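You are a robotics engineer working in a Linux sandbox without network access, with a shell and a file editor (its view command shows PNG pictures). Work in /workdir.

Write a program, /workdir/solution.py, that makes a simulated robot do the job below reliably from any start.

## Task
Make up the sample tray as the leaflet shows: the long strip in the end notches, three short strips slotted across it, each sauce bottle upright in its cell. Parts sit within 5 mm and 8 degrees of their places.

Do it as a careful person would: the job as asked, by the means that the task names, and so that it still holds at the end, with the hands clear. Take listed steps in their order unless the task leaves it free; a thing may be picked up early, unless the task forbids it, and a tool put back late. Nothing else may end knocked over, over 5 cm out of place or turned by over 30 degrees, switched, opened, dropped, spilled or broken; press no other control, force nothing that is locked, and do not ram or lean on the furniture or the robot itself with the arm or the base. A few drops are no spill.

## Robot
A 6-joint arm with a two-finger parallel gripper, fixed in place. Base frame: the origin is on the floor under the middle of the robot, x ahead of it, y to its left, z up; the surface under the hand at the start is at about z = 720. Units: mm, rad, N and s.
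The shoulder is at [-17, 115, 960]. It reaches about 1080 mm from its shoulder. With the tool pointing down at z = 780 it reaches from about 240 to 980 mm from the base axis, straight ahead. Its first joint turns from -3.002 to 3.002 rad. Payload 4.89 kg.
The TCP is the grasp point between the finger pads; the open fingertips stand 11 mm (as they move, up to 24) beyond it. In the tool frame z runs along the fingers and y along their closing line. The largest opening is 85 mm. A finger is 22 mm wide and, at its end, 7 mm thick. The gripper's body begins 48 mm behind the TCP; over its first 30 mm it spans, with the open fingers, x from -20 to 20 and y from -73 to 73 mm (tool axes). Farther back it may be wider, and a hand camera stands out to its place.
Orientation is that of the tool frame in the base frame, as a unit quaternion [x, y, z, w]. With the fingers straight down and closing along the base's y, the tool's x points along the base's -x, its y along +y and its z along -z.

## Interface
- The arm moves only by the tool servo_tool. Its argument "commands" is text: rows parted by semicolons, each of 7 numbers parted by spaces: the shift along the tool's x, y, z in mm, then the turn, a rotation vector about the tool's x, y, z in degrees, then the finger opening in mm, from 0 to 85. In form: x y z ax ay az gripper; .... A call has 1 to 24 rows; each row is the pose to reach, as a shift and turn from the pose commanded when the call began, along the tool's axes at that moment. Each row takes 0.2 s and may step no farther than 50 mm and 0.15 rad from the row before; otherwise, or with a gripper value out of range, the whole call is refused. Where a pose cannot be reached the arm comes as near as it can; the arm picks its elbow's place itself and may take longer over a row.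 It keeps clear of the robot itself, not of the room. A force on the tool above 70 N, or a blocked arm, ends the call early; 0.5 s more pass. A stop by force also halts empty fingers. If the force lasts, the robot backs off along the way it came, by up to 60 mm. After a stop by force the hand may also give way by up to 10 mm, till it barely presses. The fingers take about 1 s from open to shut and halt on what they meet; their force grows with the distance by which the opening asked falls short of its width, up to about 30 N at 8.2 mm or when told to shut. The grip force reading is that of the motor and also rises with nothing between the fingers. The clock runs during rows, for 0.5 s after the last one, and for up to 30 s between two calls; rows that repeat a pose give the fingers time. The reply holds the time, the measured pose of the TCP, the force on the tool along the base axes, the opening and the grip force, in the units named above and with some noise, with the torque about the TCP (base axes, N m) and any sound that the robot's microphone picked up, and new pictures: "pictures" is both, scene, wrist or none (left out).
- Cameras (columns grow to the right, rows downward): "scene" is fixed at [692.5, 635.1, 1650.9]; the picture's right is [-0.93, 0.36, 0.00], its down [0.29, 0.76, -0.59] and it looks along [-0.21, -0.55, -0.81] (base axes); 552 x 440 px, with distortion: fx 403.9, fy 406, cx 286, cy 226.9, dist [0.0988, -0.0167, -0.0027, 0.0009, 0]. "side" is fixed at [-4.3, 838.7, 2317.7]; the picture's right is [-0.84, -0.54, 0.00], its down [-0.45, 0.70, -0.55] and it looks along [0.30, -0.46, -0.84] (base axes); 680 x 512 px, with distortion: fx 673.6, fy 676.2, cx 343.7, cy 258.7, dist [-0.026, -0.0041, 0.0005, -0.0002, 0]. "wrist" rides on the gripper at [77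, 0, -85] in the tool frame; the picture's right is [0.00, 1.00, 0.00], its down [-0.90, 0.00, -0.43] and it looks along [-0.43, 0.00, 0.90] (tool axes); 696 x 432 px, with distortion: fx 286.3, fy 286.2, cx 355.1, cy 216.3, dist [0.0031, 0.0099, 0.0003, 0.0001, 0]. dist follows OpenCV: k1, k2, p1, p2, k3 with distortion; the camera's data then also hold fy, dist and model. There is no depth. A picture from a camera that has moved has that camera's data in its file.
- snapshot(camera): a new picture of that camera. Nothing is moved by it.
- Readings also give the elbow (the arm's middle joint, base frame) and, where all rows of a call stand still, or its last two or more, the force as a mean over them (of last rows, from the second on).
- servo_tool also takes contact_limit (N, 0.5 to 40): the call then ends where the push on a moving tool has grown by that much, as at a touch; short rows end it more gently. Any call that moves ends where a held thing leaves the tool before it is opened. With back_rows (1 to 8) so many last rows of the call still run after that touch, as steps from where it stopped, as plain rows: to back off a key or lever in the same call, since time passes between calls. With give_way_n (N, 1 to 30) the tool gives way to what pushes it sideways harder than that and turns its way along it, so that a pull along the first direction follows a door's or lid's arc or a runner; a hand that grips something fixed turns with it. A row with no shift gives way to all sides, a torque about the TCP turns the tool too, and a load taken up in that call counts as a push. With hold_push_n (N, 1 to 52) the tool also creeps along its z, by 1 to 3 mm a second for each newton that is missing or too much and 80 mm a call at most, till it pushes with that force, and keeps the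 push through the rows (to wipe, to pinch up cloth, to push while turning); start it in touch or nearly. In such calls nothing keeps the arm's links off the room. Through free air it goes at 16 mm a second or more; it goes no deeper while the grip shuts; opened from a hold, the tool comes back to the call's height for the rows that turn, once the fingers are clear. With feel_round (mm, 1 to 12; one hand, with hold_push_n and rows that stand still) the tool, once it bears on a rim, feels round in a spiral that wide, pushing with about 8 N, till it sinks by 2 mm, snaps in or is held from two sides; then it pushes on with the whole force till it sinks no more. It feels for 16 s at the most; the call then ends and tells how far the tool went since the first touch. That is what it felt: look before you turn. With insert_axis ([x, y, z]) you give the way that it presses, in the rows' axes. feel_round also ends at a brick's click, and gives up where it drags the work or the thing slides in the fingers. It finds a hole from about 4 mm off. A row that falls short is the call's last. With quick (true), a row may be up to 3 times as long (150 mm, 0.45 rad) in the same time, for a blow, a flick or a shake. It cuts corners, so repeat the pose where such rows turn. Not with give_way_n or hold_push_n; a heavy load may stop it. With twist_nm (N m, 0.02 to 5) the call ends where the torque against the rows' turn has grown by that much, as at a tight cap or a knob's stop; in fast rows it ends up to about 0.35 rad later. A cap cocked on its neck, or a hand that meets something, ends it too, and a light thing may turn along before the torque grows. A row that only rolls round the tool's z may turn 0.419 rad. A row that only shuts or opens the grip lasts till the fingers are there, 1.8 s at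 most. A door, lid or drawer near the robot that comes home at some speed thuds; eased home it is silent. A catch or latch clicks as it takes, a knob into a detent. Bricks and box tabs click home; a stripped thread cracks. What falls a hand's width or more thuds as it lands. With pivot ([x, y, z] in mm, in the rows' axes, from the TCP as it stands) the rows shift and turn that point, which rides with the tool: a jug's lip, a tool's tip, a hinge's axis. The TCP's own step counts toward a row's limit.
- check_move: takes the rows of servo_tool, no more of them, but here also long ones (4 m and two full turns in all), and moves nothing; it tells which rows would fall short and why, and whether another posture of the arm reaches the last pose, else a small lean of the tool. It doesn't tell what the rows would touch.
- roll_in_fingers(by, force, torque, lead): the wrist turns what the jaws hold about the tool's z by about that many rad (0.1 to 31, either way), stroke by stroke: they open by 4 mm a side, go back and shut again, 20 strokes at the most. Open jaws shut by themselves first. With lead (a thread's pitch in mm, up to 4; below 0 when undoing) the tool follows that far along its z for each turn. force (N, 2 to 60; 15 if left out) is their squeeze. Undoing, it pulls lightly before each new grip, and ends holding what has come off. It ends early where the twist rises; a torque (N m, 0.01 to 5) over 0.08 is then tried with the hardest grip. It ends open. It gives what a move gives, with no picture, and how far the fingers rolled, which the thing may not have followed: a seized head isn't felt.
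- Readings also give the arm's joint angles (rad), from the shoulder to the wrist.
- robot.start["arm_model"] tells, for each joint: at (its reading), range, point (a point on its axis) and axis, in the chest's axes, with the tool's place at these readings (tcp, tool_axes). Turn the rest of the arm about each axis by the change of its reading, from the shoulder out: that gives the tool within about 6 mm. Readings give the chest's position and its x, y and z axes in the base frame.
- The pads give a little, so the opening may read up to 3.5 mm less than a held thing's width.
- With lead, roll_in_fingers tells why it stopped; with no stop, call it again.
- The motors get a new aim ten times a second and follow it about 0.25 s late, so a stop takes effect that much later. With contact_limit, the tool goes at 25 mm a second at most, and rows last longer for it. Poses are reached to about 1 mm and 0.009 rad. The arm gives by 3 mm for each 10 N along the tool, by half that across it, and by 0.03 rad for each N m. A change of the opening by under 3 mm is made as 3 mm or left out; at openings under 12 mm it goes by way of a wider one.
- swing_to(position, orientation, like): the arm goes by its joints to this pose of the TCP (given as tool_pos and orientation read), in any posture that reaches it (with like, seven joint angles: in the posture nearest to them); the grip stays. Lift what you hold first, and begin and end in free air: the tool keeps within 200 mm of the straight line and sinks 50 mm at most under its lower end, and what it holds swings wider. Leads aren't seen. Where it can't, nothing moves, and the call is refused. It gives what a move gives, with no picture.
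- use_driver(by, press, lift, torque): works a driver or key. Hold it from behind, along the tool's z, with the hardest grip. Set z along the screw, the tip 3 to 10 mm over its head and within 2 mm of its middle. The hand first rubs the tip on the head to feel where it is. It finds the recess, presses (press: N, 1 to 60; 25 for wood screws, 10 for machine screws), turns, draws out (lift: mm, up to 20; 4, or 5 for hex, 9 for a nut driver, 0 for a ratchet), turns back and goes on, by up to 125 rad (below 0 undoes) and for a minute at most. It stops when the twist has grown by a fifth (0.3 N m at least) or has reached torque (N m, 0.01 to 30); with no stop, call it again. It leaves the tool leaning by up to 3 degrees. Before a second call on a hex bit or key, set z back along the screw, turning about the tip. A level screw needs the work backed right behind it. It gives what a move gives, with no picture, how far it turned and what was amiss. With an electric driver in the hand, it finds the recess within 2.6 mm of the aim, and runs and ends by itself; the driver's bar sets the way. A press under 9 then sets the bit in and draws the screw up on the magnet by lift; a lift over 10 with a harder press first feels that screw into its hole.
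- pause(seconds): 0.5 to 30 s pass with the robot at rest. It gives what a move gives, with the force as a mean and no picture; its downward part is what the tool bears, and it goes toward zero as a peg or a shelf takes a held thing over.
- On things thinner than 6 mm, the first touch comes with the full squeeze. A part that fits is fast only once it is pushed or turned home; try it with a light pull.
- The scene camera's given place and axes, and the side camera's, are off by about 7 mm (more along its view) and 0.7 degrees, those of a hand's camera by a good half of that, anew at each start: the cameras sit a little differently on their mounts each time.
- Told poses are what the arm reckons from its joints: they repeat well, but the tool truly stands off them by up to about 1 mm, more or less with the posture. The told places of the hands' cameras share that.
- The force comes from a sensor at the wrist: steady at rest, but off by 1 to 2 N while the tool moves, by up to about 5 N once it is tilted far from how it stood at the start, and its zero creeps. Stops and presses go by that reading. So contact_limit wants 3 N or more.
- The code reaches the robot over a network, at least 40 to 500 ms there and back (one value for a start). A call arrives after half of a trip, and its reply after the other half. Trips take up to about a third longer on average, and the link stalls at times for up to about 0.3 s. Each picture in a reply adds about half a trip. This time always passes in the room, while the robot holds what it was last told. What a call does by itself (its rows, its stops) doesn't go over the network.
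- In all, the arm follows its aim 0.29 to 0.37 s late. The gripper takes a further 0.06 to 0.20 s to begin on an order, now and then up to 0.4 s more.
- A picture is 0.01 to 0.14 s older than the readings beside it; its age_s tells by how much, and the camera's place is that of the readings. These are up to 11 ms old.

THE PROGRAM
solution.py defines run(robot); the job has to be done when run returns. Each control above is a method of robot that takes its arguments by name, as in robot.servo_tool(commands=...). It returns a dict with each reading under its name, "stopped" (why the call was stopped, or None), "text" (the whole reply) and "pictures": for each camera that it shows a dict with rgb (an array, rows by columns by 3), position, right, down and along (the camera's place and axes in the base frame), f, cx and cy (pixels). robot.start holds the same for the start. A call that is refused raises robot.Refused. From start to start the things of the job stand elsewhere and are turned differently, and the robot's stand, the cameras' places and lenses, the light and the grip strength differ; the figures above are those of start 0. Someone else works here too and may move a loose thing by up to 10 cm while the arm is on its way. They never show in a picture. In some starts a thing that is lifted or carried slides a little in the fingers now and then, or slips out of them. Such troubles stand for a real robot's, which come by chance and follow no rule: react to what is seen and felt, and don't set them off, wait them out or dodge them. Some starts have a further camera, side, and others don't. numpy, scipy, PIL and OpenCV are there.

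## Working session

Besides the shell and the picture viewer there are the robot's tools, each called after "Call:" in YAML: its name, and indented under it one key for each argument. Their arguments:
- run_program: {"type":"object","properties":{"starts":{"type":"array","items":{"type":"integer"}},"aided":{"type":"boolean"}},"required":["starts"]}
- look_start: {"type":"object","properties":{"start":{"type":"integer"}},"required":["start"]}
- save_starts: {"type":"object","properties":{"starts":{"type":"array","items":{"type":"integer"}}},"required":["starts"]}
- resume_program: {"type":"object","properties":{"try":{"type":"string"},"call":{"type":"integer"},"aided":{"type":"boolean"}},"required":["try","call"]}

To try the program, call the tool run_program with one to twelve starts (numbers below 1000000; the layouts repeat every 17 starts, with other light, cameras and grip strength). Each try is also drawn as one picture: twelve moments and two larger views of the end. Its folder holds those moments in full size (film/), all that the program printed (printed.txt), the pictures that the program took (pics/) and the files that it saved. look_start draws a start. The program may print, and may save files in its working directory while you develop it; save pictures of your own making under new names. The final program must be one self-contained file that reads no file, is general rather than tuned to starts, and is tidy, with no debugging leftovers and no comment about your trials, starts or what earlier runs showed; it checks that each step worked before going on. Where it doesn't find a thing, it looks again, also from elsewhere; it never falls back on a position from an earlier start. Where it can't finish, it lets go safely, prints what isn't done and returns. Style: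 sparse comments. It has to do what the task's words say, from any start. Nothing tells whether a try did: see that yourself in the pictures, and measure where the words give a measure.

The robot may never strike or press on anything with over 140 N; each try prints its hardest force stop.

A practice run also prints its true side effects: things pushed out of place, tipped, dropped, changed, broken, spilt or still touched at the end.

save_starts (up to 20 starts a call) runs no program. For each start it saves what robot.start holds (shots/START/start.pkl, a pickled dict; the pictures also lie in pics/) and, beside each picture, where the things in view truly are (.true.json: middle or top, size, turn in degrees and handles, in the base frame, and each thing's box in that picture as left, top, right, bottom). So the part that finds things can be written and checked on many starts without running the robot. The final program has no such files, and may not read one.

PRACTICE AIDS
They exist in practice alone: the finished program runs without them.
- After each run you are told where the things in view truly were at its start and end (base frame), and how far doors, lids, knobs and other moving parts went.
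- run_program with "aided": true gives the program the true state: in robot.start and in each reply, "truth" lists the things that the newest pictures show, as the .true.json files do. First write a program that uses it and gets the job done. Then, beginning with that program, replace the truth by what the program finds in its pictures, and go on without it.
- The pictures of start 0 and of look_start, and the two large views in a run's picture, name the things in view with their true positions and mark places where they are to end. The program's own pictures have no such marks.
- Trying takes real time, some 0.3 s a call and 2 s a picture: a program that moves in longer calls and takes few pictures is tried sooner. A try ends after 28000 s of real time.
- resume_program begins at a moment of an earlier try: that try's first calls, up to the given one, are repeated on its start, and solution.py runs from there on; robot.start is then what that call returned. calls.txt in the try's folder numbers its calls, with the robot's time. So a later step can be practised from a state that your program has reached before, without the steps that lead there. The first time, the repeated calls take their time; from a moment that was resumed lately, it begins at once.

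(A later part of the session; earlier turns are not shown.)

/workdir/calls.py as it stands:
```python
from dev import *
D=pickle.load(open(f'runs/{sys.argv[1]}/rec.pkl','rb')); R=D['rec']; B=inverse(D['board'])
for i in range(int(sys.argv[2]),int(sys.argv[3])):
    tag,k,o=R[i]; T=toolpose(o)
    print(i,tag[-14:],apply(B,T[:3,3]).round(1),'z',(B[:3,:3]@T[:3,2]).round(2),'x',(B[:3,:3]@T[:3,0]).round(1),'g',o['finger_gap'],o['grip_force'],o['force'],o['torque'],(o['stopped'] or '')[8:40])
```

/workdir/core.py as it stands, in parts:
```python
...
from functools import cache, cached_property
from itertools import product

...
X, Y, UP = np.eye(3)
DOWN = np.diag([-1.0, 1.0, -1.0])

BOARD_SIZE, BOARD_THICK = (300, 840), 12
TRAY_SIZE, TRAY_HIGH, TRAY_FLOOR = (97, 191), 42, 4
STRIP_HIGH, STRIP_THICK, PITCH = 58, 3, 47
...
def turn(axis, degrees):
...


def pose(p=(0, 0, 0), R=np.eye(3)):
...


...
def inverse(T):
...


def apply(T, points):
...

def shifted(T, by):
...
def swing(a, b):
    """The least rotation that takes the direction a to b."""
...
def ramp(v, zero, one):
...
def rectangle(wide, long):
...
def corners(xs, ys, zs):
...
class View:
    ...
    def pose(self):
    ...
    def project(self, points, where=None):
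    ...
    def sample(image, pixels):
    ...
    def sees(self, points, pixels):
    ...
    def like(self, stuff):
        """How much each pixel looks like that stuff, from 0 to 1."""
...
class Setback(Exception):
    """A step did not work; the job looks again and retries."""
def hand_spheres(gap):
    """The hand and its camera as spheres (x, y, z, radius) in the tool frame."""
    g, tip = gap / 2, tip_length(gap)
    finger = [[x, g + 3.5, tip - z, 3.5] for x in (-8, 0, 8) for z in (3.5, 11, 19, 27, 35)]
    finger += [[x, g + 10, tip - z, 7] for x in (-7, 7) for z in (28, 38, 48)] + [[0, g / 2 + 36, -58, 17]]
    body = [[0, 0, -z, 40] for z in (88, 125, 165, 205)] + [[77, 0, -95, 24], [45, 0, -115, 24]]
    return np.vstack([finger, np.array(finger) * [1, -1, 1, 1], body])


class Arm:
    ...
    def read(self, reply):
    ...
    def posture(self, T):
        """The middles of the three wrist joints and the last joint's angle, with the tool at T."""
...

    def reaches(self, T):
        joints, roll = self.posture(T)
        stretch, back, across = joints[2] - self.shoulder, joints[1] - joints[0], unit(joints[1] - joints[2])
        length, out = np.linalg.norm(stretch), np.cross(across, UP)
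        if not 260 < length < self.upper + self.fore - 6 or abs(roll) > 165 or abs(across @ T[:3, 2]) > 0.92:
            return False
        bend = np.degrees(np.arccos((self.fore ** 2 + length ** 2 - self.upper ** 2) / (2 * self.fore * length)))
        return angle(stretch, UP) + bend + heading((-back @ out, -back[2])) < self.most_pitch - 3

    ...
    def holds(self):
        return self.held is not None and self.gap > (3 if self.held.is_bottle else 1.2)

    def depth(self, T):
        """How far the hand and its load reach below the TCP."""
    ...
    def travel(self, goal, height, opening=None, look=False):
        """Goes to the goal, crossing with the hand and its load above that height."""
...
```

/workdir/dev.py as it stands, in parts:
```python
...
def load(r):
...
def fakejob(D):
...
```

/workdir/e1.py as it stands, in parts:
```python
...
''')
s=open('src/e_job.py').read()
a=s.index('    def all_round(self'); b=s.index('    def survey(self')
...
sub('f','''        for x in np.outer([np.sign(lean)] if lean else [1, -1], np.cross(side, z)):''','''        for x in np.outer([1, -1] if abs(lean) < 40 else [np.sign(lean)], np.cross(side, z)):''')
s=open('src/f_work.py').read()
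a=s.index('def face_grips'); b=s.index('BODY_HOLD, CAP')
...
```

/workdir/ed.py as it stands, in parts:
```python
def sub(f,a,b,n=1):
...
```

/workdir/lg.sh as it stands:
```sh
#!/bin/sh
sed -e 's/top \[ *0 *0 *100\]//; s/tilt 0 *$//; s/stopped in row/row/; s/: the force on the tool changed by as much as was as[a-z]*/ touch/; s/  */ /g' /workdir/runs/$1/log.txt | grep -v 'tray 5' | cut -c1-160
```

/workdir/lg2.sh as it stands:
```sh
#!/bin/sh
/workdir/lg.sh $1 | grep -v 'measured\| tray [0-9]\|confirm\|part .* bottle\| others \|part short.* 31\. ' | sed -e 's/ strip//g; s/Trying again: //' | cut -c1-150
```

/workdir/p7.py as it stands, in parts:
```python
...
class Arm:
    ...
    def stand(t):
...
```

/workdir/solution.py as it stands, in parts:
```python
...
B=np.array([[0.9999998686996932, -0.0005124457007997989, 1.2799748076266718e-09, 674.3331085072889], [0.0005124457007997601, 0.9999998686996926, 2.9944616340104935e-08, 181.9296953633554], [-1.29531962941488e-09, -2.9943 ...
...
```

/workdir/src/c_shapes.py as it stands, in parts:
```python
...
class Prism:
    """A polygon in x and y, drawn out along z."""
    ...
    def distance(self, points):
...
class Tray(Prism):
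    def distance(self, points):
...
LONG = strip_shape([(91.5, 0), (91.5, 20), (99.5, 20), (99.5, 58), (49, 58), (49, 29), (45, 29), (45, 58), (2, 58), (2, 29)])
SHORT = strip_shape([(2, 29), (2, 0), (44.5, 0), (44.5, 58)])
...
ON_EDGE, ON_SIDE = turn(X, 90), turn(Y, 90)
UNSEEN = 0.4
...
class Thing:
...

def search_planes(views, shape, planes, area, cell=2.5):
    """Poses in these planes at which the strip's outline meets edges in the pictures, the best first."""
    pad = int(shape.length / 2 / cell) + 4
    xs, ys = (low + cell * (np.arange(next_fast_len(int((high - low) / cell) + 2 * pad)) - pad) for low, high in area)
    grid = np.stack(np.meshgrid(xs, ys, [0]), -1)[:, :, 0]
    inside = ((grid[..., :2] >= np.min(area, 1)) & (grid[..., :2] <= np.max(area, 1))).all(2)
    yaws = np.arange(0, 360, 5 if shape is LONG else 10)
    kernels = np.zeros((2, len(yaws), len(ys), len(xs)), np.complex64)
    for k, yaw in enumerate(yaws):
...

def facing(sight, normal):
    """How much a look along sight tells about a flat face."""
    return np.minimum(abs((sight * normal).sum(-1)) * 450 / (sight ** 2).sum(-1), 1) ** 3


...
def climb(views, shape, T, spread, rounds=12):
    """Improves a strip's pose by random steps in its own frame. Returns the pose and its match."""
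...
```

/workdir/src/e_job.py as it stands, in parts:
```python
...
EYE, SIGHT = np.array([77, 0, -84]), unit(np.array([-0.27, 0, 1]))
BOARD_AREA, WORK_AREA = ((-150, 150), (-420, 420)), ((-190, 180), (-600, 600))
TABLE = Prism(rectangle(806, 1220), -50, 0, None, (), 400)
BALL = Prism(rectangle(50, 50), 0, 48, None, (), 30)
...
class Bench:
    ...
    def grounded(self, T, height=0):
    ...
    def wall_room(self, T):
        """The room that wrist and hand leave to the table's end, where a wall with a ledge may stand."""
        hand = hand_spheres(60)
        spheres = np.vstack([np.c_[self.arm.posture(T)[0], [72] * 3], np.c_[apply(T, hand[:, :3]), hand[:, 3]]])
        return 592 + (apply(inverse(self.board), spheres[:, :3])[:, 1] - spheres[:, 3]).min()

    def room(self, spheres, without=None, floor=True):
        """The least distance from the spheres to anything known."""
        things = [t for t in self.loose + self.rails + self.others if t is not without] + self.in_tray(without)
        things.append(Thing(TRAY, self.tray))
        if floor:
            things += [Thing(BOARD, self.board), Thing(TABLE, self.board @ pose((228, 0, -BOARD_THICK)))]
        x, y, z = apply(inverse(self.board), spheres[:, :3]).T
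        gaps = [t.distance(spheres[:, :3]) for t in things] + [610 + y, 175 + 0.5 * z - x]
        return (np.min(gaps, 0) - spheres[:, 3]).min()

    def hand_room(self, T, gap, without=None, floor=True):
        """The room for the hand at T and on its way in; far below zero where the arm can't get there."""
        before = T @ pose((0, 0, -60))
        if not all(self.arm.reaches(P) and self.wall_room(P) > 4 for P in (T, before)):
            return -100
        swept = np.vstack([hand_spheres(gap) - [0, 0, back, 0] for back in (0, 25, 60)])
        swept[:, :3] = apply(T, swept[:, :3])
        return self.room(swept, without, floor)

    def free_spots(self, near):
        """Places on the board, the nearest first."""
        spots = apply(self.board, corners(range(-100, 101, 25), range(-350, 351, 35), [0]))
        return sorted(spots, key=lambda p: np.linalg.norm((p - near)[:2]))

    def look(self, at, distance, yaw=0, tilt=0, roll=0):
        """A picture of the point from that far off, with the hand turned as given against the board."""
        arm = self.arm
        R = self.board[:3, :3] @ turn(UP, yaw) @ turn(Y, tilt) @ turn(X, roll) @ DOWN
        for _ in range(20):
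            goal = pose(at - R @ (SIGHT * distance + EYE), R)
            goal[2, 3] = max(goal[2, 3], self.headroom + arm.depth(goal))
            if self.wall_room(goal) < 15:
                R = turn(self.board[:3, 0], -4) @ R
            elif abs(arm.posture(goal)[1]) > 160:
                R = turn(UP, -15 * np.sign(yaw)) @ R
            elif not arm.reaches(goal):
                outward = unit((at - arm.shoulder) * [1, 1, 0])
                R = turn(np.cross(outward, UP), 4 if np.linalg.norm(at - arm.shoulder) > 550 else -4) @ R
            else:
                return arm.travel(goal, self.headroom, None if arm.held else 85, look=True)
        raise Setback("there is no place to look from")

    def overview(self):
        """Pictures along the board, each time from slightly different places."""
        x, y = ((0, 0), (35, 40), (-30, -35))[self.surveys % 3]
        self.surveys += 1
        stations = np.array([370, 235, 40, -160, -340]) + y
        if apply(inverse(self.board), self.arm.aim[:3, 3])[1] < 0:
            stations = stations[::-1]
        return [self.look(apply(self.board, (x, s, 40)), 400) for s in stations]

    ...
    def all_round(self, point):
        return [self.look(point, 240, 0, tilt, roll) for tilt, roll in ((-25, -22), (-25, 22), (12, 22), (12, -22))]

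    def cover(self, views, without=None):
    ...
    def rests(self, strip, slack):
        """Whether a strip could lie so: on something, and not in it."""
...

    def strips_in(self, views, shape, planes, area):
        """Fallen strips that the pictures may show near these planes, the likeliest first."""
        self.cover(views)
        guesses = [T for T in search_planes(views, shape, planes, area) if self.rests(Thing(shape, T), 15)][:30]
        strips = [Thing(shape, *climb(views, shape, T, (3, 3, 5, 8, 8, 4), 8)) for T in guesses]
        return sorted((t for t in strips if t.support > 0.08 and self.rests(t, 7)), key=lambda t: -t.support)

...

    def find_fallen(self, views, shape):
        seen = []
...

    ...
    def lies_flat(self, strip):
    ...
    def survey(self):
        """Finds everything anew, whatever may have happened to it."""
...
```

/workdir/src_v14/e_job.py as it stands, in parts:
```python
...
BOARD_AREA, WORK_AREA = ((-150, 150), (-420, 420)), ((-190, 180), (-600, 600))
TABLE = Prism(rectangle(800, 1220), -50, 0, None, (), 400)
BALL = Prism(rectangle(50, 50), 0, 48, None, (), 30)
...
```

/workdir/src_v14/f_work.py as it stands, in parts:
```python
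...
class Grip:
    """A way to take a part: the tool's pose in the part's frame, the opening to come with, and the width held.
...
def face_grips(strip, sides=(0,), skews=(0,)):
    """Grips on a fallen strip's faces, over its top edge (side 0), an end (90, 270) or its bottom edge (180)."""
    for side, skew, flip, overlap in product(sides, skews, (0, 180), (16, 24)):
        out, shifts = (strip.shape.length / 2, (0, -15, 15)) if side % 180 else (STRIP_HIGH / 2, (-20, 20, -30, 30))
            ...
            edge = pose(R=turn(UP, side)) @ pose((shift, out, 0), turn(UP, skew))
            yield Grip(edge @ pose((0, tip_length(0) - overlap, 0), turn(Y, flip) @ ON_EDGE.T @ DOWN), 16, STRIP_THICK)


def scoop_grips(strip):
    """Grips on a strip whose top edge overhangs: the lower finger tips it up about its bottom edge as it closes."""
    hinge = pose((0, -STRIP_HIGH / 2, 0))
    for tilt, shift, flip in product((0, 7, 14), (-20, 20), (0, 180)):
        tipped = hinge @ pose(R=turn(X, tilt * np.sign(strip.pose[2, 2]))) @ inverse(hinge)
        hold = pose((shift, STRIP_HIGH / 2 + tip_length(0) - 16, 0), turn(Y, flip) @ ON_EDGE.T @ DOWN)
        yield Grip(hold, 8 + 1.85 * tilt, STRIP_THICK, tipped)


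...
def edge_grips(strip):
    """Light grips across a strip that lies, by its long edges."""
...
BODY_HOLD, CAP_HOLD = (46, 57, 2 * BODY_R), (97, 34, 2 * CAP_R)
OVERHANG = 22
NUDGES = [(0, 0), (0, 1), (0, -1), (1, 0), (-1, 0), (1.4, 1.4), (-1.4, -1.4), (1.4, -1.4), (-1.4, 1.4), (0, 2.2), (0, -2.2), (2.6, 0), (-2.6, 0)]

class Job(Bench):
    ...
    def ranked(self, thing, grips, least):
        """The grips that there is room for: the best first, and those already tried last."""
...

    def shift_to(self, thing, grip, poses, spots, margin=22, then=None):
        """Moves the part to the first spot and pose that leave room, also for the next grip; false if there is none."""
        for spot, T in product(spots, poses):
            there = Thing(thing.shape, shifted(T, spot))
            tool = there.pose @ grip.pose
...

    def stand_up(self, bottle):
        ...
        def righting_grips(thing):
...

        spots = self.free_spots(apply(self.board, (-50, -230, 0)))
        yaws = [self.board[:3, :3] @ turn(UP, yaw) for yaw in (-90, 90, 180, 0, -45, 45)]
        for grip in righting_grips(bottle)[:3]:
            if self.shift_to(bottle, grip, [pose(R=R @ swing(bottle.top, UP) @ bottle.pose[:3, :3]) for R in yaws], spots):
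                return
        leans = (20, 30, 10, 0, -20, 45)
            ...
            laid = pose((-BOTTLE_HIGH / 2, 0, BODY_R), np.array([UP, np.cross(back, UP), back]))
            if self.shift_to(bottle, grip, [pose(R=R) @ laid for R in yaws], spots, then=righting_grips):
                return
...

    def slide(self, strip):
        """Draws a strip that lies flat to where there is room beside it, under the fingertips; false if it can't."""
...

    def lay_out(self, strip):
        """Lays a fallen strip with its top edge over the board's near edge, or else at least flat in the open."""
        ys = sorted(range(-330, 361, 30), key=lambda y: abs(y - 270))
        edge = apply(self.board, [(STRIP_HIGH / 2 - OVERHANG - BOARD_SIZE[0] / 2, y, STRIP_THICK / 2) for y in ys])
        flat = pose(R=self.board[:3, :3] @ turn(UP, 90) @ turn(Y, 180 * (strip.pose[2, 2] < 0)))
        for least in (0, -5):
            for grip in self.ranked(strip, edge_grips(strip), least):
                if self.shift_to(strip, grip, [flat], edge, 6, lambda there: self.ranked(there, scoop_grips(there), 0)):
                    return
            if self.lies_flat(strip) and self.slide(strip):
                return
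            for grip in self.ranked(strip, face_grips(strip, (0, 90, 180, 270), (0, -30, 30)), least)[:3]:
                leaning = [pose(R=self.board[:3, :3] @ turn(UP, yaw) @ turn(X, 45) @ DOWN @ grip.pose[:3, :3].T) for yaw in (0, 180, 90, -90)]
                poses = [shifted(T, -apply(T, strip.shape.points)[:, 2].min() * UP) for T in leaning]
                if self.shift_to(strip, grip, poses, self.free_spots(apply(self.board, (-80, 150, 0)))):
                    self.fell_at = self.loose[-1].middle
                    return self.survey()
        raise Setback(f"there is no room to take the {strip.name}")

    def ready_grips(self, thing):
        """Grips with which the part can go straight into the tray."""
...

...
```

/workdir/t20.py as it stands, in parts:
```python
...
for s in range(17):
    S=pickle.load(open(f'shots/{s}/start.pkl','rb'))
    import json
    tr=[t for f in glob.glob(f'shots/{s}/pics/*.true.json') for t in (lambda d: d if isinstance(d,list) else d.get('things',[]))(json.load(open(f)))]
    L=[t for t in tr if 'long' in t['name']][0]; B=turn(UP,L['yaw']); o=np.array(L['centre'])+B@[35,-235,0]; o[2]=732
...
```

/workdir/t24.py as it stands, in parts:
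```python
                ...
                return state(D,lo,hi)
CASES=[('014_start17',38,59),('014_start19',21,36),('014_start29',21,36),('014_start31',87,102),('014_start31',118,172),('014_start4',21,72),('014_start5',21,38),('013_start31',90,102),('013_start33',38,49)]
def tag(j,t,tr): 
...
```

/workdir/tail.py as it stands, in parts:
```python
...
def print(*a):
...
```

View /workdir/pics/m.png

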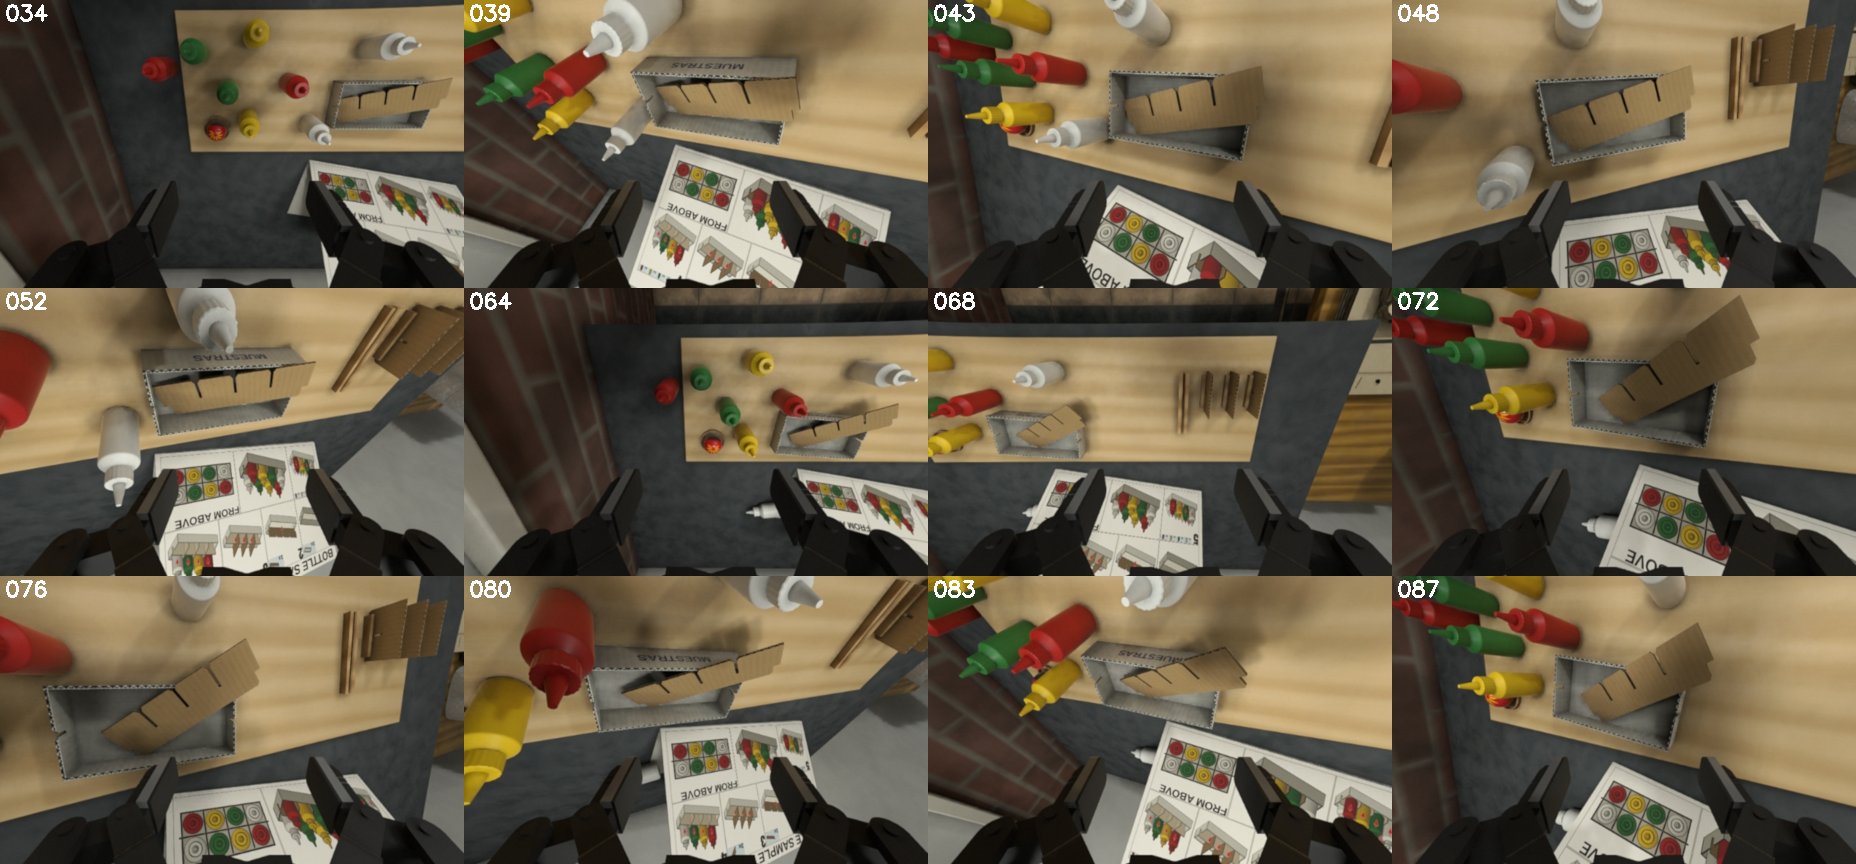

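View /workdir/runs/014_start8/film.png

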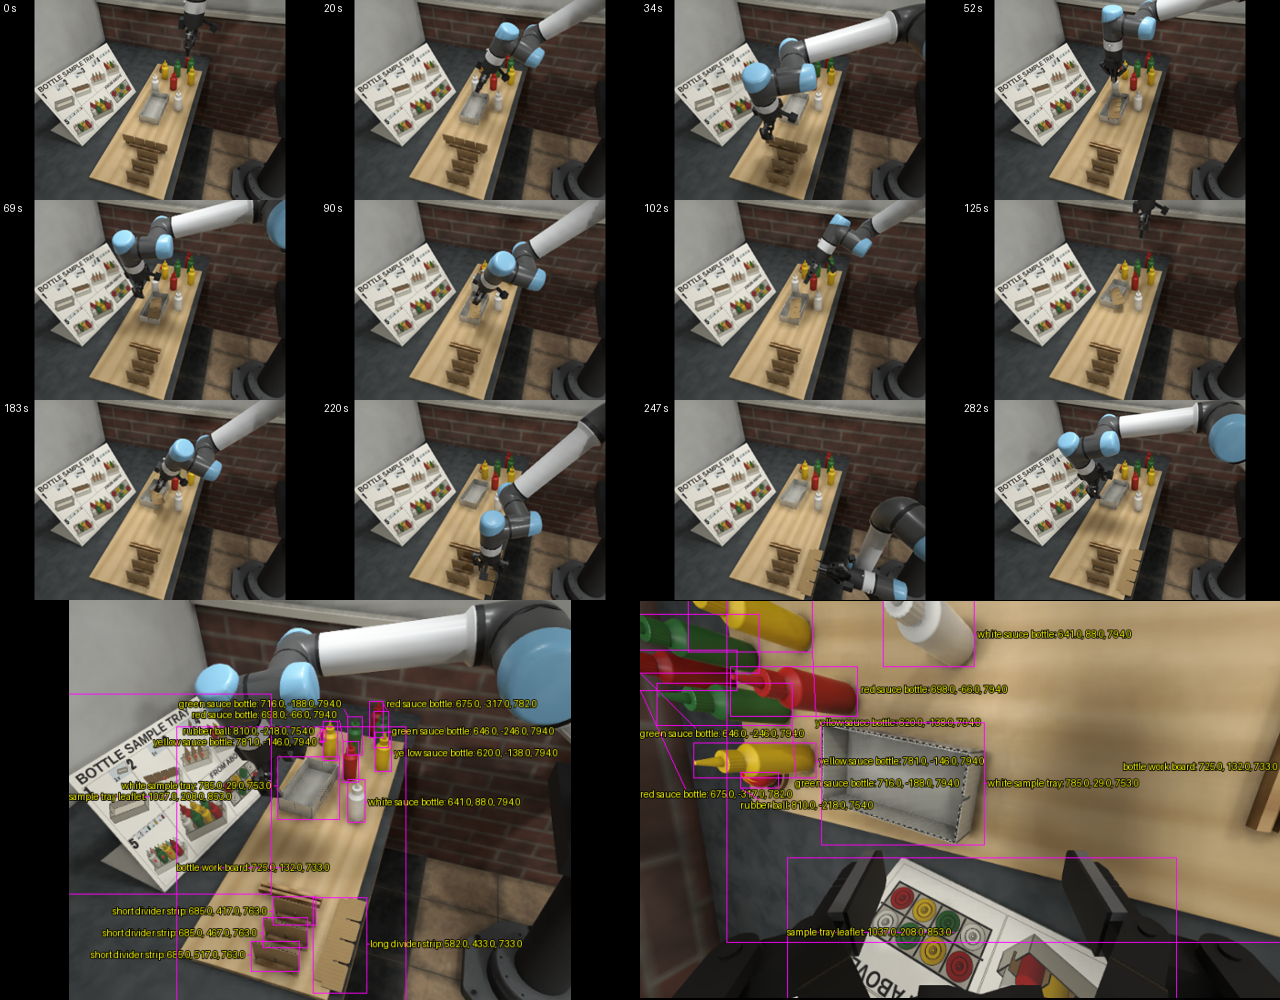

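```bash
cd /workdir; ./lg2.sh 014_start31 | head -50; python calls.py 014_start31 14 30
```

```text
 1 get_bearings
 12 part long [ -9.8 234.6 31. ] s=0.56 err [-0.4 -0.6 -0. ] 
 14 inspected long [ -9.5 235.2 31. ] s=0.63 err [-0.1 0.1 -0. ] 
 14 take long [ -9.5 235.2 31. ] s=0.63 err [-0.1 0.1 -0. ] 
 19 insert long
 24 stop row 16 touch tcp [25.1 -0.5 76.9] F [0.4, 0.0, 0.9] gap 2.7
 27 stop row 3 touch tcp [24.1 -0.2 77.3] F [0.3, -0.1, 0.6] gap 2.7
 30 stop row 3 touch tcp [26.1 -0.8 77.3] F [-0.1, 0.1, 0.5] gap 2.7
 33 stop row 3 touch tcp [25.6 -1.7 77. ] F [0.3, -0.1, 0.3] gap 2.7
 36 stop row 3 touch tcp [24.9 0.4 77. ] F [0.3, 0.0, 1.0] gap 2.7
 39 stop row 3 touch tcp [23.5 -1.8 76.9] F [0.3, 0.2, 0.7] gap 2.7
 42 stop row 3 touch tcp [27. 0.5 77.2] F [0.4, -0.2, 0.7] gap 2.7
 45 stop row 3 touch tcp [27. -2.2 77.2] F [0.5, 0.2, 0.6] gap 2.7
 48 stop row 3 touch tcp [23.8 1.1 77.1] F [0.5, -0.2, 0.9] gap 2.7
 51 stop row 3 touch tcp [22.8 -1. 76.9] F [0.5, 0.3, 0.8] gap 2.7
 54 stop row 3 touch tcp [27.5 -0.3 77.1] F [0.0, 0.4, 0.5] gap 2.7
 57 stop row 3 touch tcp [24.5 -3.5 76.9] F [0.6, 0.2, 0.9] gap 2.7
 60 stop row 4 touch tcp [25.4 2.4 77. ] F [0.2, -0.1, 0.6] gap 2.7
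 61 PRINT the long does not go in
 61 set_down 
 65 stop row 8 touch tcp [ -9.3 234.6 75.1] F [-0.1, 0.3, 0.4] gap 2.7
 68 survey
 76 part long [ -9.6 234.2 31. ] s=0.66 err [-0.2 -0.9 -0. ] 
 79 inspected long [ -9.3 234.9 31. ] s=0.75 err [ 0.1 -0.3 -0. ] 
 79 take long [ -9.3 234.9 31. ] s=0.75 err [ 0.1 -0.3 -0. ] 
 85 insert long
 86 FORCED [('long d', [-10.0, 73.0, 43.0], -49.0, 90)]
 87 stop forced drop tcp [ 16.4 55.6 203.4] F [0.1, 0.4, -0.2] gap 0.0
 87 PRINT forced drop
 87 survey
 98s_in 9 6 long [-10.5 73.3 44.3] top [-76 -65 1] s=0.32 err [-0.2 0.1 1.3] tilt 90 | long [ 66. 0.1 -11.7] top [-100 1 -5] s=0.18 err [ 76.3
102 examined long [-10.3 73.4 43.9] top [-76 -65 0] s=0.37 err [0. 0.2 0.9] tilt 90
106 examined long [-10.2 73.4 44. ] top [-76 -65 0] s=0.37 err [0.1 0.3 1. ] tilt 90
106 inspected long [-10.2 73.4 44. ] top [-76 -65 0] s=0.37 err [0.1 0.3 1. ] tilt 90
106 lay_out long [-10.2 73.4 44. ] top [-76 -65 0] s=0.37 err [0.1 0.3 1. ] tilt 90
106 take long [-10.2 73.4 44. ] top [-76 -65 0] s=0.37 err [0.1 0.3 1. ] tilt 90 
111 set_down 
113 stop row 7: the held thing left the tool; the commanded pose is tcp [-121.8 233.9 167.7] F [0.2, 0.4, -0.4] gap 56.4
113 set_down 
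118 survey
130s_in 9 6 long [-73.2 160.5 10.5] top [-97 -24 -4] s=0.20 err [-0.9 -0.7 0.5] tilt 91 | long [-73.2 160.4 10.2] top [-97 -24 -1] s=0.19 err 
134 examined long [-72.5 160.2 10.5] top [-97 -25 -2] s=0.22 err [-0.1 -0.9 0.5] tilt 91
138 examined long [ 54.4 -1.8 -18.4] top [-100 1 -6] s=0.19 err [ 126.7 -162.9 -28.4] tilt 91
138s_in 4 457 long [-73.2 160.8 10.7] top [-97 -24 -3] s=0.23 err [-0.8 -0.4 0.7] tilt 91 | long [-72.8 160.4 9.4] top [-97 -25 4] s=0.21 err 
142s_in 13 6 long [-73.3 160.6 10.5] top [-97 -24 -3] s=0.20 err [-0.9 -0.5 0.5] tilt 91 | long [-73.2 160.4 10.7] top [-97 -24 -2] s=0.20 err
146 examined long [ 6.9 -0.8 -12.2] top [-97 1 25] s=0.22 err [ 79.2 -162. -22.2] tilt 91
146s_in 4 457 long [ 43.3 -6.9 -85.2] top [71 -4 71] s=0.17 err [ 115.6 -168.1 -95.2] tilt 91 | long [87.4 2.7 12.1] top [-33 2 94] s=0.16 err
150 examined long [ 36.2 -3.7 -87.1] top [-76 6 -64] s=0.17 err [ 108.5 -164.9 -97.1] tilt 91
154 examined long [81.4 2.3 9.4] top [-12 0 99] s=0.18 err [ 153.7 -158.9 -0.6] tilt 91
158s_in 17 6 long [-73.5 160.3 10.9] top [-97 -24 -4] s=0.21 err [-1.1 -0.9 0.9] tilt 91 | long [-73.2 160.2 10.1] top [-97 -25 -2] s=0.21 err
14 take [ -9.3 234.2 173.8] z [ 0. -0. -1.] x [-1.  0. -0.] g 20.4 0.0 [0.1, 0.1, -0.2] [-0.02, 0.02, 0.01] 
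15 take [-10.2 233.7 107. ] z [ 0. -0. -1.] x [-1.  0. -0.] g 20.4 0.1 [0.0, 0.0, 0.1] [0.0, -0.01, 0.03] 
16 take [ -9.9 233.8  56.8] z [ 0. -0. -1.] x [-1.  0. -0.] g 20.4 0.2 [0.2, 0.1, 0.5] [-0.02, 0.02, 0.02] 
17 take [-10.2 234.5  57.1] z [ 0. -0. -1.] x [-1.  0. -0.] g 3.3 30.9 [0.2, 1.2, 0.4] [0.01, 0.02, 0.07] 
18 take [-10.1 234.4  86.9] z [ 0. -0. -1.] x [-1.  0. -0.] g 2.7 30.8 [-0.1, 0.1, -0.6] [-0.02, -0.01, -0.01] 
19 insert [-10.  234.5 203.5] z [ 0. -0. -1.] x [-1.  0. -0.] g 2.7 30.9 [0.0, 0.1, -0.3] [-0.04, -0.01, 0.0] 
20 insert [ 24.9  -0.8 203.4] z [ 0. -0. -1.] x [-0. -1.  0.] g 2.7 30.9 [-0.3, 0.1, -0.1] [-0.04, -0.04, 0.01] 
21 insert [ 25.1  -1.1 129.4] z [ 0. -0. -1.] x [-0. -1.  0.] g 2.7 31.2 [0.1, -0.1, 0.3] [0.0, 0.01, 0.03] 
22 insert [ 25.1  -1.1 129.5] z [ 0. -0. -1.] x [-0. -1.  0.] g 2.7 30.6 [0.2, -0.1, 0.2] [0.0, 0.01, 0.03] 
23 insert [25.1 -0.5 76.9] z [ 0. -0. -1.] x [-0. -1.  0.] g 2.7 31.4 [0.4, 0.0, 0.9] [-0.01, -0.03, 0.02] in row 16: the force on the tool
24 insert [25.  -0.5 81.2] z [ 0. -0. -1.] x [-0. -1.  0.] g 2.7 31.1 [0.1, -0.2, -0.6] [0.0, 0.01, 0.0] 
25 insert [23.6 -0.3 81.3] z [ 0. -0. -1.] x [-0. -1.  0.] g 2.7 31.0 [0.3, -0.2, 0.0] [0.0, 0.02, -0.01] 
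26 insert [24.1 -0.2 77.3] z [ 0. -0. -1.] x [-0. -1.  0.] g 2.7 30.9 [0.3, -0.1, 0.6] [0.0, -0.03, 0.03] in row 3: the force on the tool 
27 insert [24.1 -0.3 81.3] z [ 0. -0. -1.] x [-0. -1.  0.] g 2.7 31.2 [0.1, 0.2, -0.3] [-0.04, 0.02, 0.0] 
28 insert [25.6 -1.  81.1] z [ 0. -0. -1.] x [-0. -1.  0.] g 2.7 31.5 [0.0, 0.0, -0.3] [0.0, 0.02, 0.0] 
29 insert [26.1 -0.8 77.3] z [ 0. -0. -1.] x [-0. -1.  0.] g 2.7 31.2 [-0.1, 0.1, 0.5] [-0.02, -0.02, 0.01] in row 3: the force on the tool 
```

```bash
cd /workdir; python - <<'E'
from ed import sub
import re
# --- plane search with one fixed window and cached kernels
s=open('src/c_shapes.py').read()
a=s.index("def search_planes("); b=s.index("def facing(")
s=s[:a]+'''@cache
def stencils(shape, half=110, cell=2.5):
    """A grid in a plane, the part of it that is searched, and the spectra of the strip's outline and face at many turns."""
    size = next_fast_len(int((2 * half + shape.length) / cell) + 8)
    xs = cell * (np.arange(size) - size // 2)
    grid = np.stack(np.meshgrid(xs, xs, [0]), -1)[:, :, 0]
    turns = [turn(UP, yaw) for yaw in range(0, 360, 5 if shape is LONG else 10)]
    kernels = np.zeros((2, len(turns), size, size), np.complex64)
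    for R, outline, face in zip(turns, *kernels):
        directions = (shape.tangents @ R.T @ [1, 1j, 0]) ** 2
        for kernel, points, values in ((outline, shape.points, -directions.conj()), (face, shape.face, 0.5)):
            i, j, _ = np.round(-points @ R.T / cell).astype(int).T
            np.add.at(kernel, (j, i), values / len(points))
    return grid, (abs(grid) <= half).all(2), turns, fft2(kernels)


def search_planes(views, shape, planes):
    """Poses in these planes at which the strip's outline meets edges in the pictures, the best first."""
    grid, inside, turns, kernels = stencils(shape)
    results = []
    for plane in planes:
        points = apply(plane, grid)
        lines, plain, seen = np.zeros((3, *inside.shape), np.complex64)
        for view in views:
            if facing(view.pose[:3, 3] - plane[:3, 3], plane[:3, 2]) < 0.05:
                continue
            pixels = view.project(points)
            weight = view.sees(points, pixels) * facing(view.pose[:3, 3] - points, plane[:3, 2])
            (uy, vy), (ux, vx) = (np.moveaxis(np.gradient(pixels, axis=a), -1, 0) for a in (0, 1))
            xx, xy, yy = np.moveaxis(view.sample(view.grain, pixels), -1, 0)
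            u, v = ux + 1j * uy, vx + 1j * vy
            trace = xx * abs(u) ** 2 + 2 * xy * (u * v.conj()).real + yy * abs(v) ** 2
            lines += weight * (xx + yy) * (xx * u * u + 2 * xy * u * v + yy * v * v) / (trace + 1e-9)
            plain += weight * (view.sample(view.like("brown"), pixels) - 1 - xx - yy)
            seen += weight
        plain -= UNSEEN / 2 * ramp(seen.real, 0.5, 0)
        maps = fft2(np.array([lines, plain]) / np.maximum(seen.real, 0.5))
        scores = ifft2(maps[0] * kernels[0] + maps[1] * kernels[1]).real
        best = np.where(inside, scores.max(0), -1)
        for _ in range(4):
            j, i = np.unravel_index(best.argmax(), best.shape)
            if best[j, i] > 0:
                results.append((plane @ pose(grid[j, i], turns[scores[:, j, i].argmax()]), best[j, i]))
            best[np.linalg.norm(grid - grid[j, i], axis=2) < 40] = -1
    return [T for T, _ in sorted(results, key=lambda r: -r[1])]


'''+s[b:]
open('src/c_shapes.py','w').write(s)

s=open('src/e_job.py').read()
a=s.index("    def strips_in("); b=s.index("    def find_fallen(")
s=s[:a]+'''    def strips_in(self, views, shape, planes):
        """Fallen strips that the pictures may show near these planes, the likeliest first."""
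        self.cover(views)
        guesses = [T for T in search_planes(views, shape, planes) if self.rests(Thing(shape, T), 15)][:24]
        strips = [Thing(shape, *climb(views, shape, T, (3, 3, 5, 8, 8, 4), 8)) for T in guesses]
        return sorted((t for t in strips if t.support > 0.1 and self.rests(t, 7)), key=lambda t: -t.support)

    def candidates(self, views, shape):
        """Yields what may be a fallen strip: first near where it fell, and level ones before those that lean."""
        leans = [turn(UP, yaw) @ turn(X, tilt) for tilt, step in ((30, 45), (60, 30), (88, 30)) for yaw in range(0, 360, step)]
        spots = [self.tray[:3, 3]] + [rail.pose[:3, 3] for rail in self.rails[self.surveys % 2::2]]
        for k, spot in enumerate(spots if self.fell_at is None else [self.fell_at] + spots):
            centre = self.grounded(pose(spot, self.board[:3, :3]), 35)
            near = views + self.all_round(centre[:3, 3])
            tiles = [centre] if k else [centre] + [self.board @ pose((x, y, 35)) for x in (-90, 110) for y in range(-480, 541, 204)]
            yield from self.strips_in(near, shape, [shifted(T, z * UP) for T in tiles for z in (-45, -33, -20, -5, 10, 25)])[:3]
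            planes = [centre @ pose(R[:, 2] * depth, R) for R in leans for depth in range(-120, 121, 15) if abs(R[2, 2] * depth) < 65]
            yield from self.strips_in(near, shape, planes)[:3]

'''+s[b:]
a=s.index("    def look("); b=s.index("    def overview(")
s=s[:a]+'''    def look(self, at, distance, yaw=0, tilt=0, roll=0):
        """A picture of the point from that far off, with the hand turned against the board as nearly as given as it can."""
        arm = self.arm
        for less, more_tilt, more_roll in DETOURS:
            R = turn(X, more_roll) @ turn(Y, more_tilt) @ turn(UP, yaw - less * np.sign(yaw)) @ turn(Y, tilt) @ turn(X, roll)
            R = self.board[:3, :3] @ R @ DOWN
            goal = pose(at - R @ (SIGHT * distance + EYE), R)
            goal[2, 3] = max(goal[2, 3], self.headroom + arm.depth(goal))
            if self.wall_room(goal) > 15 and abs(arm.posture(goal)[1]) < 160 and arm.reaches(goal):
                return arm.travel(goal, self.headroom, None if arm.held else 85, look=True)
        raise Setback("there is no place to look from")

'''+s[b:]
open('src/e_job.py','w').write(s)
sub('e','BOARD_AREA, WORK_AREA =','DETOURS = sorted(product(range(0, 61, 12), range(-48, 49, 6), range(-48, 49, 6)), key=lambda d: np.hypot(d[0] / 2, np.hypot(*d[1:])))\nBOARD_AREA, WORK_AREA =')
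sub('e','''        """The room that wrist and hand leave to the table's end, where a wall with a ledge may stand."""
        hand = hand_spheres(60)
        spheres = np.vstack([np.c_[self.arm.posture(T)[0], [72] * 3], np.c_[apply(T, hand[:, :3]), hand[:, 3]]])
        return 592 + (apply(inverse(self.board), spheres[:, :3])[:, 1] - spheres[:, 3]).min()
''','''        """The room that wrist and hand leave to the leaflet and to the table's end, where a wall with a ledge may stand."""
        spheres = self.arm.spheres(T, 60)
        x, y, z = apply(inverse(self.board), spheres[:, :3]).T
        return (np.minimum(592 + y, np.maximum(175 + 0.5 * z - x, z - 270)) - spheres[:, 3]).min()
''')
sub('e','''        x, y, z = apply(inverse(self.board), spheres[:, :3]).T
        gaps = [t.distance(spheres[:, :3]) for t in things] + [610 + y, 175 + 0.5 * z - x]
        return (np.min(gaps, 0) - spheres[:, 3]).min()''','''        return min((t.distance(spheres[:, :3]) - spheres[:, 3]).min() for t in things)''')
sub('e','''        swept = np.vstack([hand_spheres(gap) - [0, 0, back, 0] for back in (0, 25, 60)])
        swept[:, :3] = apply(T, swept[:, :3])
        return self.room(swept, without, floor)''','''        return self.room(np.vstack([self.arm.spheres(T @ pose(-back * UP), gap) for back in (0, 25, 60)]), without, floor)''')
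sub('e','((-25, -22), (-25, 22), (12, 22), (12, -22))','((-22, -30), (-22, 30), (25, 30), (25, -30))')
sub('d','''    finger += [[x, g + 10, tip - z, 7] for x in (-7, 7) for z in (28, 38, 48)] + [[0, g / 2 + 36, -58, 17]]''',
'''    finger += [[x, g + 9.5, tip - z, 3.5] for x in (-5, 5) for z in (10, 18)]
    finger += [[x, g + 10, tip - z, 7] for x in (-7, 7) for z in (28, 38, 48)] + [[0, g / 2 + 36, -58, 17]]''')
sub('d','''    def reaches(self, T):''','''    def spheres(self, T, gap):
        hand = hand_spheres(gap)
        return np.vstack([np.c_[self.posture(T)[0], [72] * 3], np.c_[apply(T, hand[:, :3]), hand[:, 3]]])

    def reaches(self, T):''')
sub('d','''        return self.held is not None and self.gap > (3 if self.held.is_bottle else 1.2)''',
'''        lost = "left the tool" in (self.reply.get("stopped") or "")
        return self.held is not None and not lost and self.gap > (3 if self.held.is_bottle else 1.2)''')
# --- grips
sub('f','''    for side, skew, flip, overlap in product(sides, skews, (0, 180), (16, 24)):''','''    for opening, side, skew, flip, overlap in product((28, 16), sides, skews, (0, 180), (16, 24)):''')
sub('f','''turn(Y, flip) @ ON_EDGE.T @ DOWN), 16, STRIP_THICK)''','''turn(Y, flip) @ ON_EDGE.T @ DOWN), opening, STRIP_THICK)''')
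sub('f','''        yield Grip(hold, 8 + 1.85 * tilt, STRIP_THICK, tipped)''','''        yield Grip(hold, 14 + 1.85 * tilt, STRIP_THICK, tipped)''')
sub('f','''    for tilt, shift, flip in product((0, 7, 14), (-20, 20), (0, 180)):''','''    for tilt, shift, flip in product((0, 7, 14), (-20, 20, -27, 27), (0, 180)):''')
sub('f','''        for spot, T in product(spots, poses):
            there = Thing(thing.shape, shifted(T, spot))''','''        for T in poses:
            there = Thing(thing.shape, T)''')
sub('f','''    def shift_to(self, thing, grip, poses, spots, margin=22, then=None):
        """Moves the part to the first spot and pose that leave room, also for the next grip; false if there is none."""''',
'''    def shift_to(self, thing, grip, poses, margin=22, then=None):
        """Moves the part to the first of these poses that leaves room, also for the next grip; false if there is none."""''')
sub('f','''        spots = self.free_spots(apply(self.board, (-50, -230, 0)))
        yaws = [self.board[:3, :3] @ turn(UP, yaw) for yaw in (-90, 90, 180, 0, -45, 45)]
        for grip in righting_grips(bottle)[:3]:
            if self.shift_to(bottle, grip, [pose(R=R @ swing(bottle.top, UP) @ bottle.pose[:3, :3]) for R in yaws], spots):
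                return''','''        spots = self.free_spots((-50, -230, 0), (-90, 90, 180, 0, -45, 45))
        for grip in righting_grips(bottle)[:3]:
            if self.shift_to(bottle, grip, [T @ pose(R=swing(bottle.top, UP) @ bottle.pose[:3, :3]) for T in spots]):
                return''')
sub('f','''[pose(R=R) @ laid for R in yaws], spots, then=righting_grips)''','''[T @ laid for T in spots], then=righting_grips)''')
sub('e','''    def free_spots(self, near):
        """Places on the board, the nearest first."""
        spots = apply(self.board, corners(range(-100, 101, 25), range(-350, 351, 35), [0]))
        return sorted(spots, key=lambda p: np.linalg.norm((p - near)[:2]))''','''    def free_spots(self, near, yaws):
        """Poses on the board, the nearest to that point of it first."""
        spots = sorted(corners(range(-100, 101, 25), range(-350, 351, 35), [0]), key=lambda p: np.linalg.norm(p - near))
        return [self.board @ pose(spot, turn(UP, yaw)) for spot, yaw in product(spots, yaws)]''')
s=open('src/f_work.py').read()
a=s.index("    def lay_out("); b=s.index("    def ready_grips(")
s=s[:a]+'''    def lay_out(self, strip):
        """Lays a fallen strip with its top edge over the table's edge, beside the board, or else at least flat in the open."""
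        flat = pose(STRIP_THICK / 2 * UP, turn(UP, 90) @ turn(Y, 180 * (strip.pose[2, 2] < 0)))
        edge = [self.board @ pose((TABLE_EDGE + 8, y, -BOARD_THICK), turn(UP, yaw)) @ flat
                for yaw, y in product((20, 30, 40, 0), (500, 530, 560))]
        for least in (0, -5):
            for grip in self.ranked(strip, edge_grips(strip), least):
                if self.shift_to(strip, grip, edge, 8, lambda there: self.ranked(there, islice(scoop_grips(there), 16), 1)):
                    return
            if self.lies_flat(strip) and self.slide(strip):
                return
            for grip in self.ranked(strip, face_grips(strip, (0, 90, 180, 270), (0, -30, 30)), least)[:3]:
                leaning = pose(R=turn(X, 45) @ DOWN @ grip.pose[:3, :3].T)
                leaning[2, 3] = -apply(leaning, strip.shape.points)[:, 2].min()
                if self.shift_to(strip, grip, [T @ leaning for T in self.free_spots((-80, 150, 0), (0, 180, 90, -90))]):
                    self.fell_at = self.loose[-1].middle
                    return self.survey()
        raise Setback(f"there is no room to take the {strip.name}")

'''+s[b:]
s=s.replace("OVERHANG = 22\n","")
open('src/f_work.py','w').write(s)
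sub('a','from itertools import product','from itertools import islice, product')
sub('a','BOARD_SIZE, BOARD_THICK = (300, 840), 12','BOARD_SIZE, BOARD_THICK, TABLE_EDGE = (300, 840), 12, -175')
sub('e',"TABLE = Prism(rectangle(806, 1220), -50, 0","TABLE = Prism(rectangle(800, 1220), -50, 0")
sub('e',"self.board @ pose((228, 0, -BOARD_THICK))","self.board @ pose((TABLE_EDGE + 400, 0, -BOARD_THICK))")
E
cat > t22.py <<'E'
from dev import *
import json
D=load('013_start33'); j=fakejob(D); R=D['rec']
for s in range(17):
    S=pickle.load(open(f'shots/{s}/start.pkl','rb'))
    tr=[t for f in glob.glob(f'shots/{s}/pics/*.true.json') for t in (lambda d: d if isinstance(d,list) else d.get('things',[]))(json.load(open(f)))]
    L=[t for t in tr if 'long' in t['name']][0]; B=turn(UP,L['yaw']); o=np.array(L['centre'])+B@[35,-235,0]; o[2]=732
    j.board=pose(o-B@[25,0,0],B); j.tray=j.board@pose((25,0,0))
    class F: start=S
    j.arm=Arm(F)
    out=[]
    for yaw in (0,20,30,40):
      for y in (500,530,560):
        T=j.board@pose((TABLE_EDGE+8,y,1.5-12),turn(UP,90+yaw)); t=Thing(SHORT,T)
        gs=list(scoop_grips(t)); m=[j.hand_room(T@g.pose,g.opening,t) for g in gs]
        e=max(j.hand_room(T@g.pose,g.opening,t,floor=False) for g in edge_grips(t))
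        out.append(''.join('.' if max(m[k*8:k*8+8])<1 else str(k) for k in range(3))+('e' if e>5 else '-'))
      out.append('|')
    print(s,j.board[:2,3].round(),L['yaw'],' '.join(out))
print([round(x,1) for x in m])
E
python t22.py
```

```text
0 [575.  82.] 0.0 ...e ...e ...e | 012e 012e 012e | .12e 012e 012e | ..2e .12e 012e |
1 [625. 182.] 0.0 ...e ...e ...e | 012e 012e 012e | 012e 012e 012e | 012e 012e 012e |
2 [675.  82.] 0.0 012e 012e .12e | 012e 012e 012e | 012e 012e 012e | .12e 012e 012e |
3 [625. 132.] 0.0 ..2e ...e ...e | 012e 012e 012e | 012e 012e 012e | 012e 012e 012e |
4 [675. 182.] 0.0 ..2e ..2e ..2e | 012e 012e 012e | 012e 012e 012e | 012e 012e 012e |
5 [775. 182.] 0.0 012e 012e .12e | 012e 012e 012e | 012e 012e 012e | 012e 012e 012e |
6 [725. 132.] 0.0 012e 012e 012e | 012e 012e 012e | 012e 012e 012e | 012e 012e 012e |
7 [775. 182.] 0.0 012e 012e .12e | 012e 012e 012e | 012e 012e 012e | 012e 012e 012e |
8 [725. 132.] 0.0 012e 012e 012e | 012e 012e 012e | 012e 012e 012e | 012e 012e 012e |
9 [625. 132.] 0.0 ..2e ...e ...e | 012e 012e 012e | 012e 012e 012e | 012e 012e 012e |
10 [725. 132.] 0.0 012e 012e 012e | 012e 012e 012e | 012e 012e 012e | 012e 012e 012e |
11 [625. 182.] 0.0 ...e ...e ...e | 012e 012e 012e | 012e 012e 012e | 012e 012e 012e |
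12 [278. 606.] 45.0 ...e ...e ...e | 012e 012e .12e | 012e 012e 012e | 012e 012e 012- |
13 [675. 182.] 0.0 ..2e ..2e ..2e | 012e 012e 012e | 012e 012e 012e | 012e 012e 012e |
14 [675. 182.] 0.0 ..2e ..2e ..2e | 012e 012e 012e | 012e 012e 012e | 012e 012e 012e |
15 [ 606. -348.] -45.0 012e .12e .12e | 012e 012e 012e | 012e 012e 012e | 012e 012e 012e |
16 [725. 132.] 0.0 012e 012e 012e | 012e 012e 012e | 012e 012e 012e | 012e 012e 012e |
[np.float64(-12.5), np.float64(-12.5), np.float64(9.0), np.float64(9.0), np.float64(-14.3), np.float64(-14.3), np.float64(13.5), np.float64(13.5), np.float64(-13.2), np.float64(-13.2), np.float64(11.0), np.float64(11.0), np.float64(-13.2), np.float64(-13.2), np.float64(15.5), np.float64(15.5), np.float64(-11.7), np.float64(-11.7), np.float64(14.0), np.float64(14.0), np.float64(-13.2), np.float64(-13.2), np.float64(18.5), np.float64(18.5)]
```

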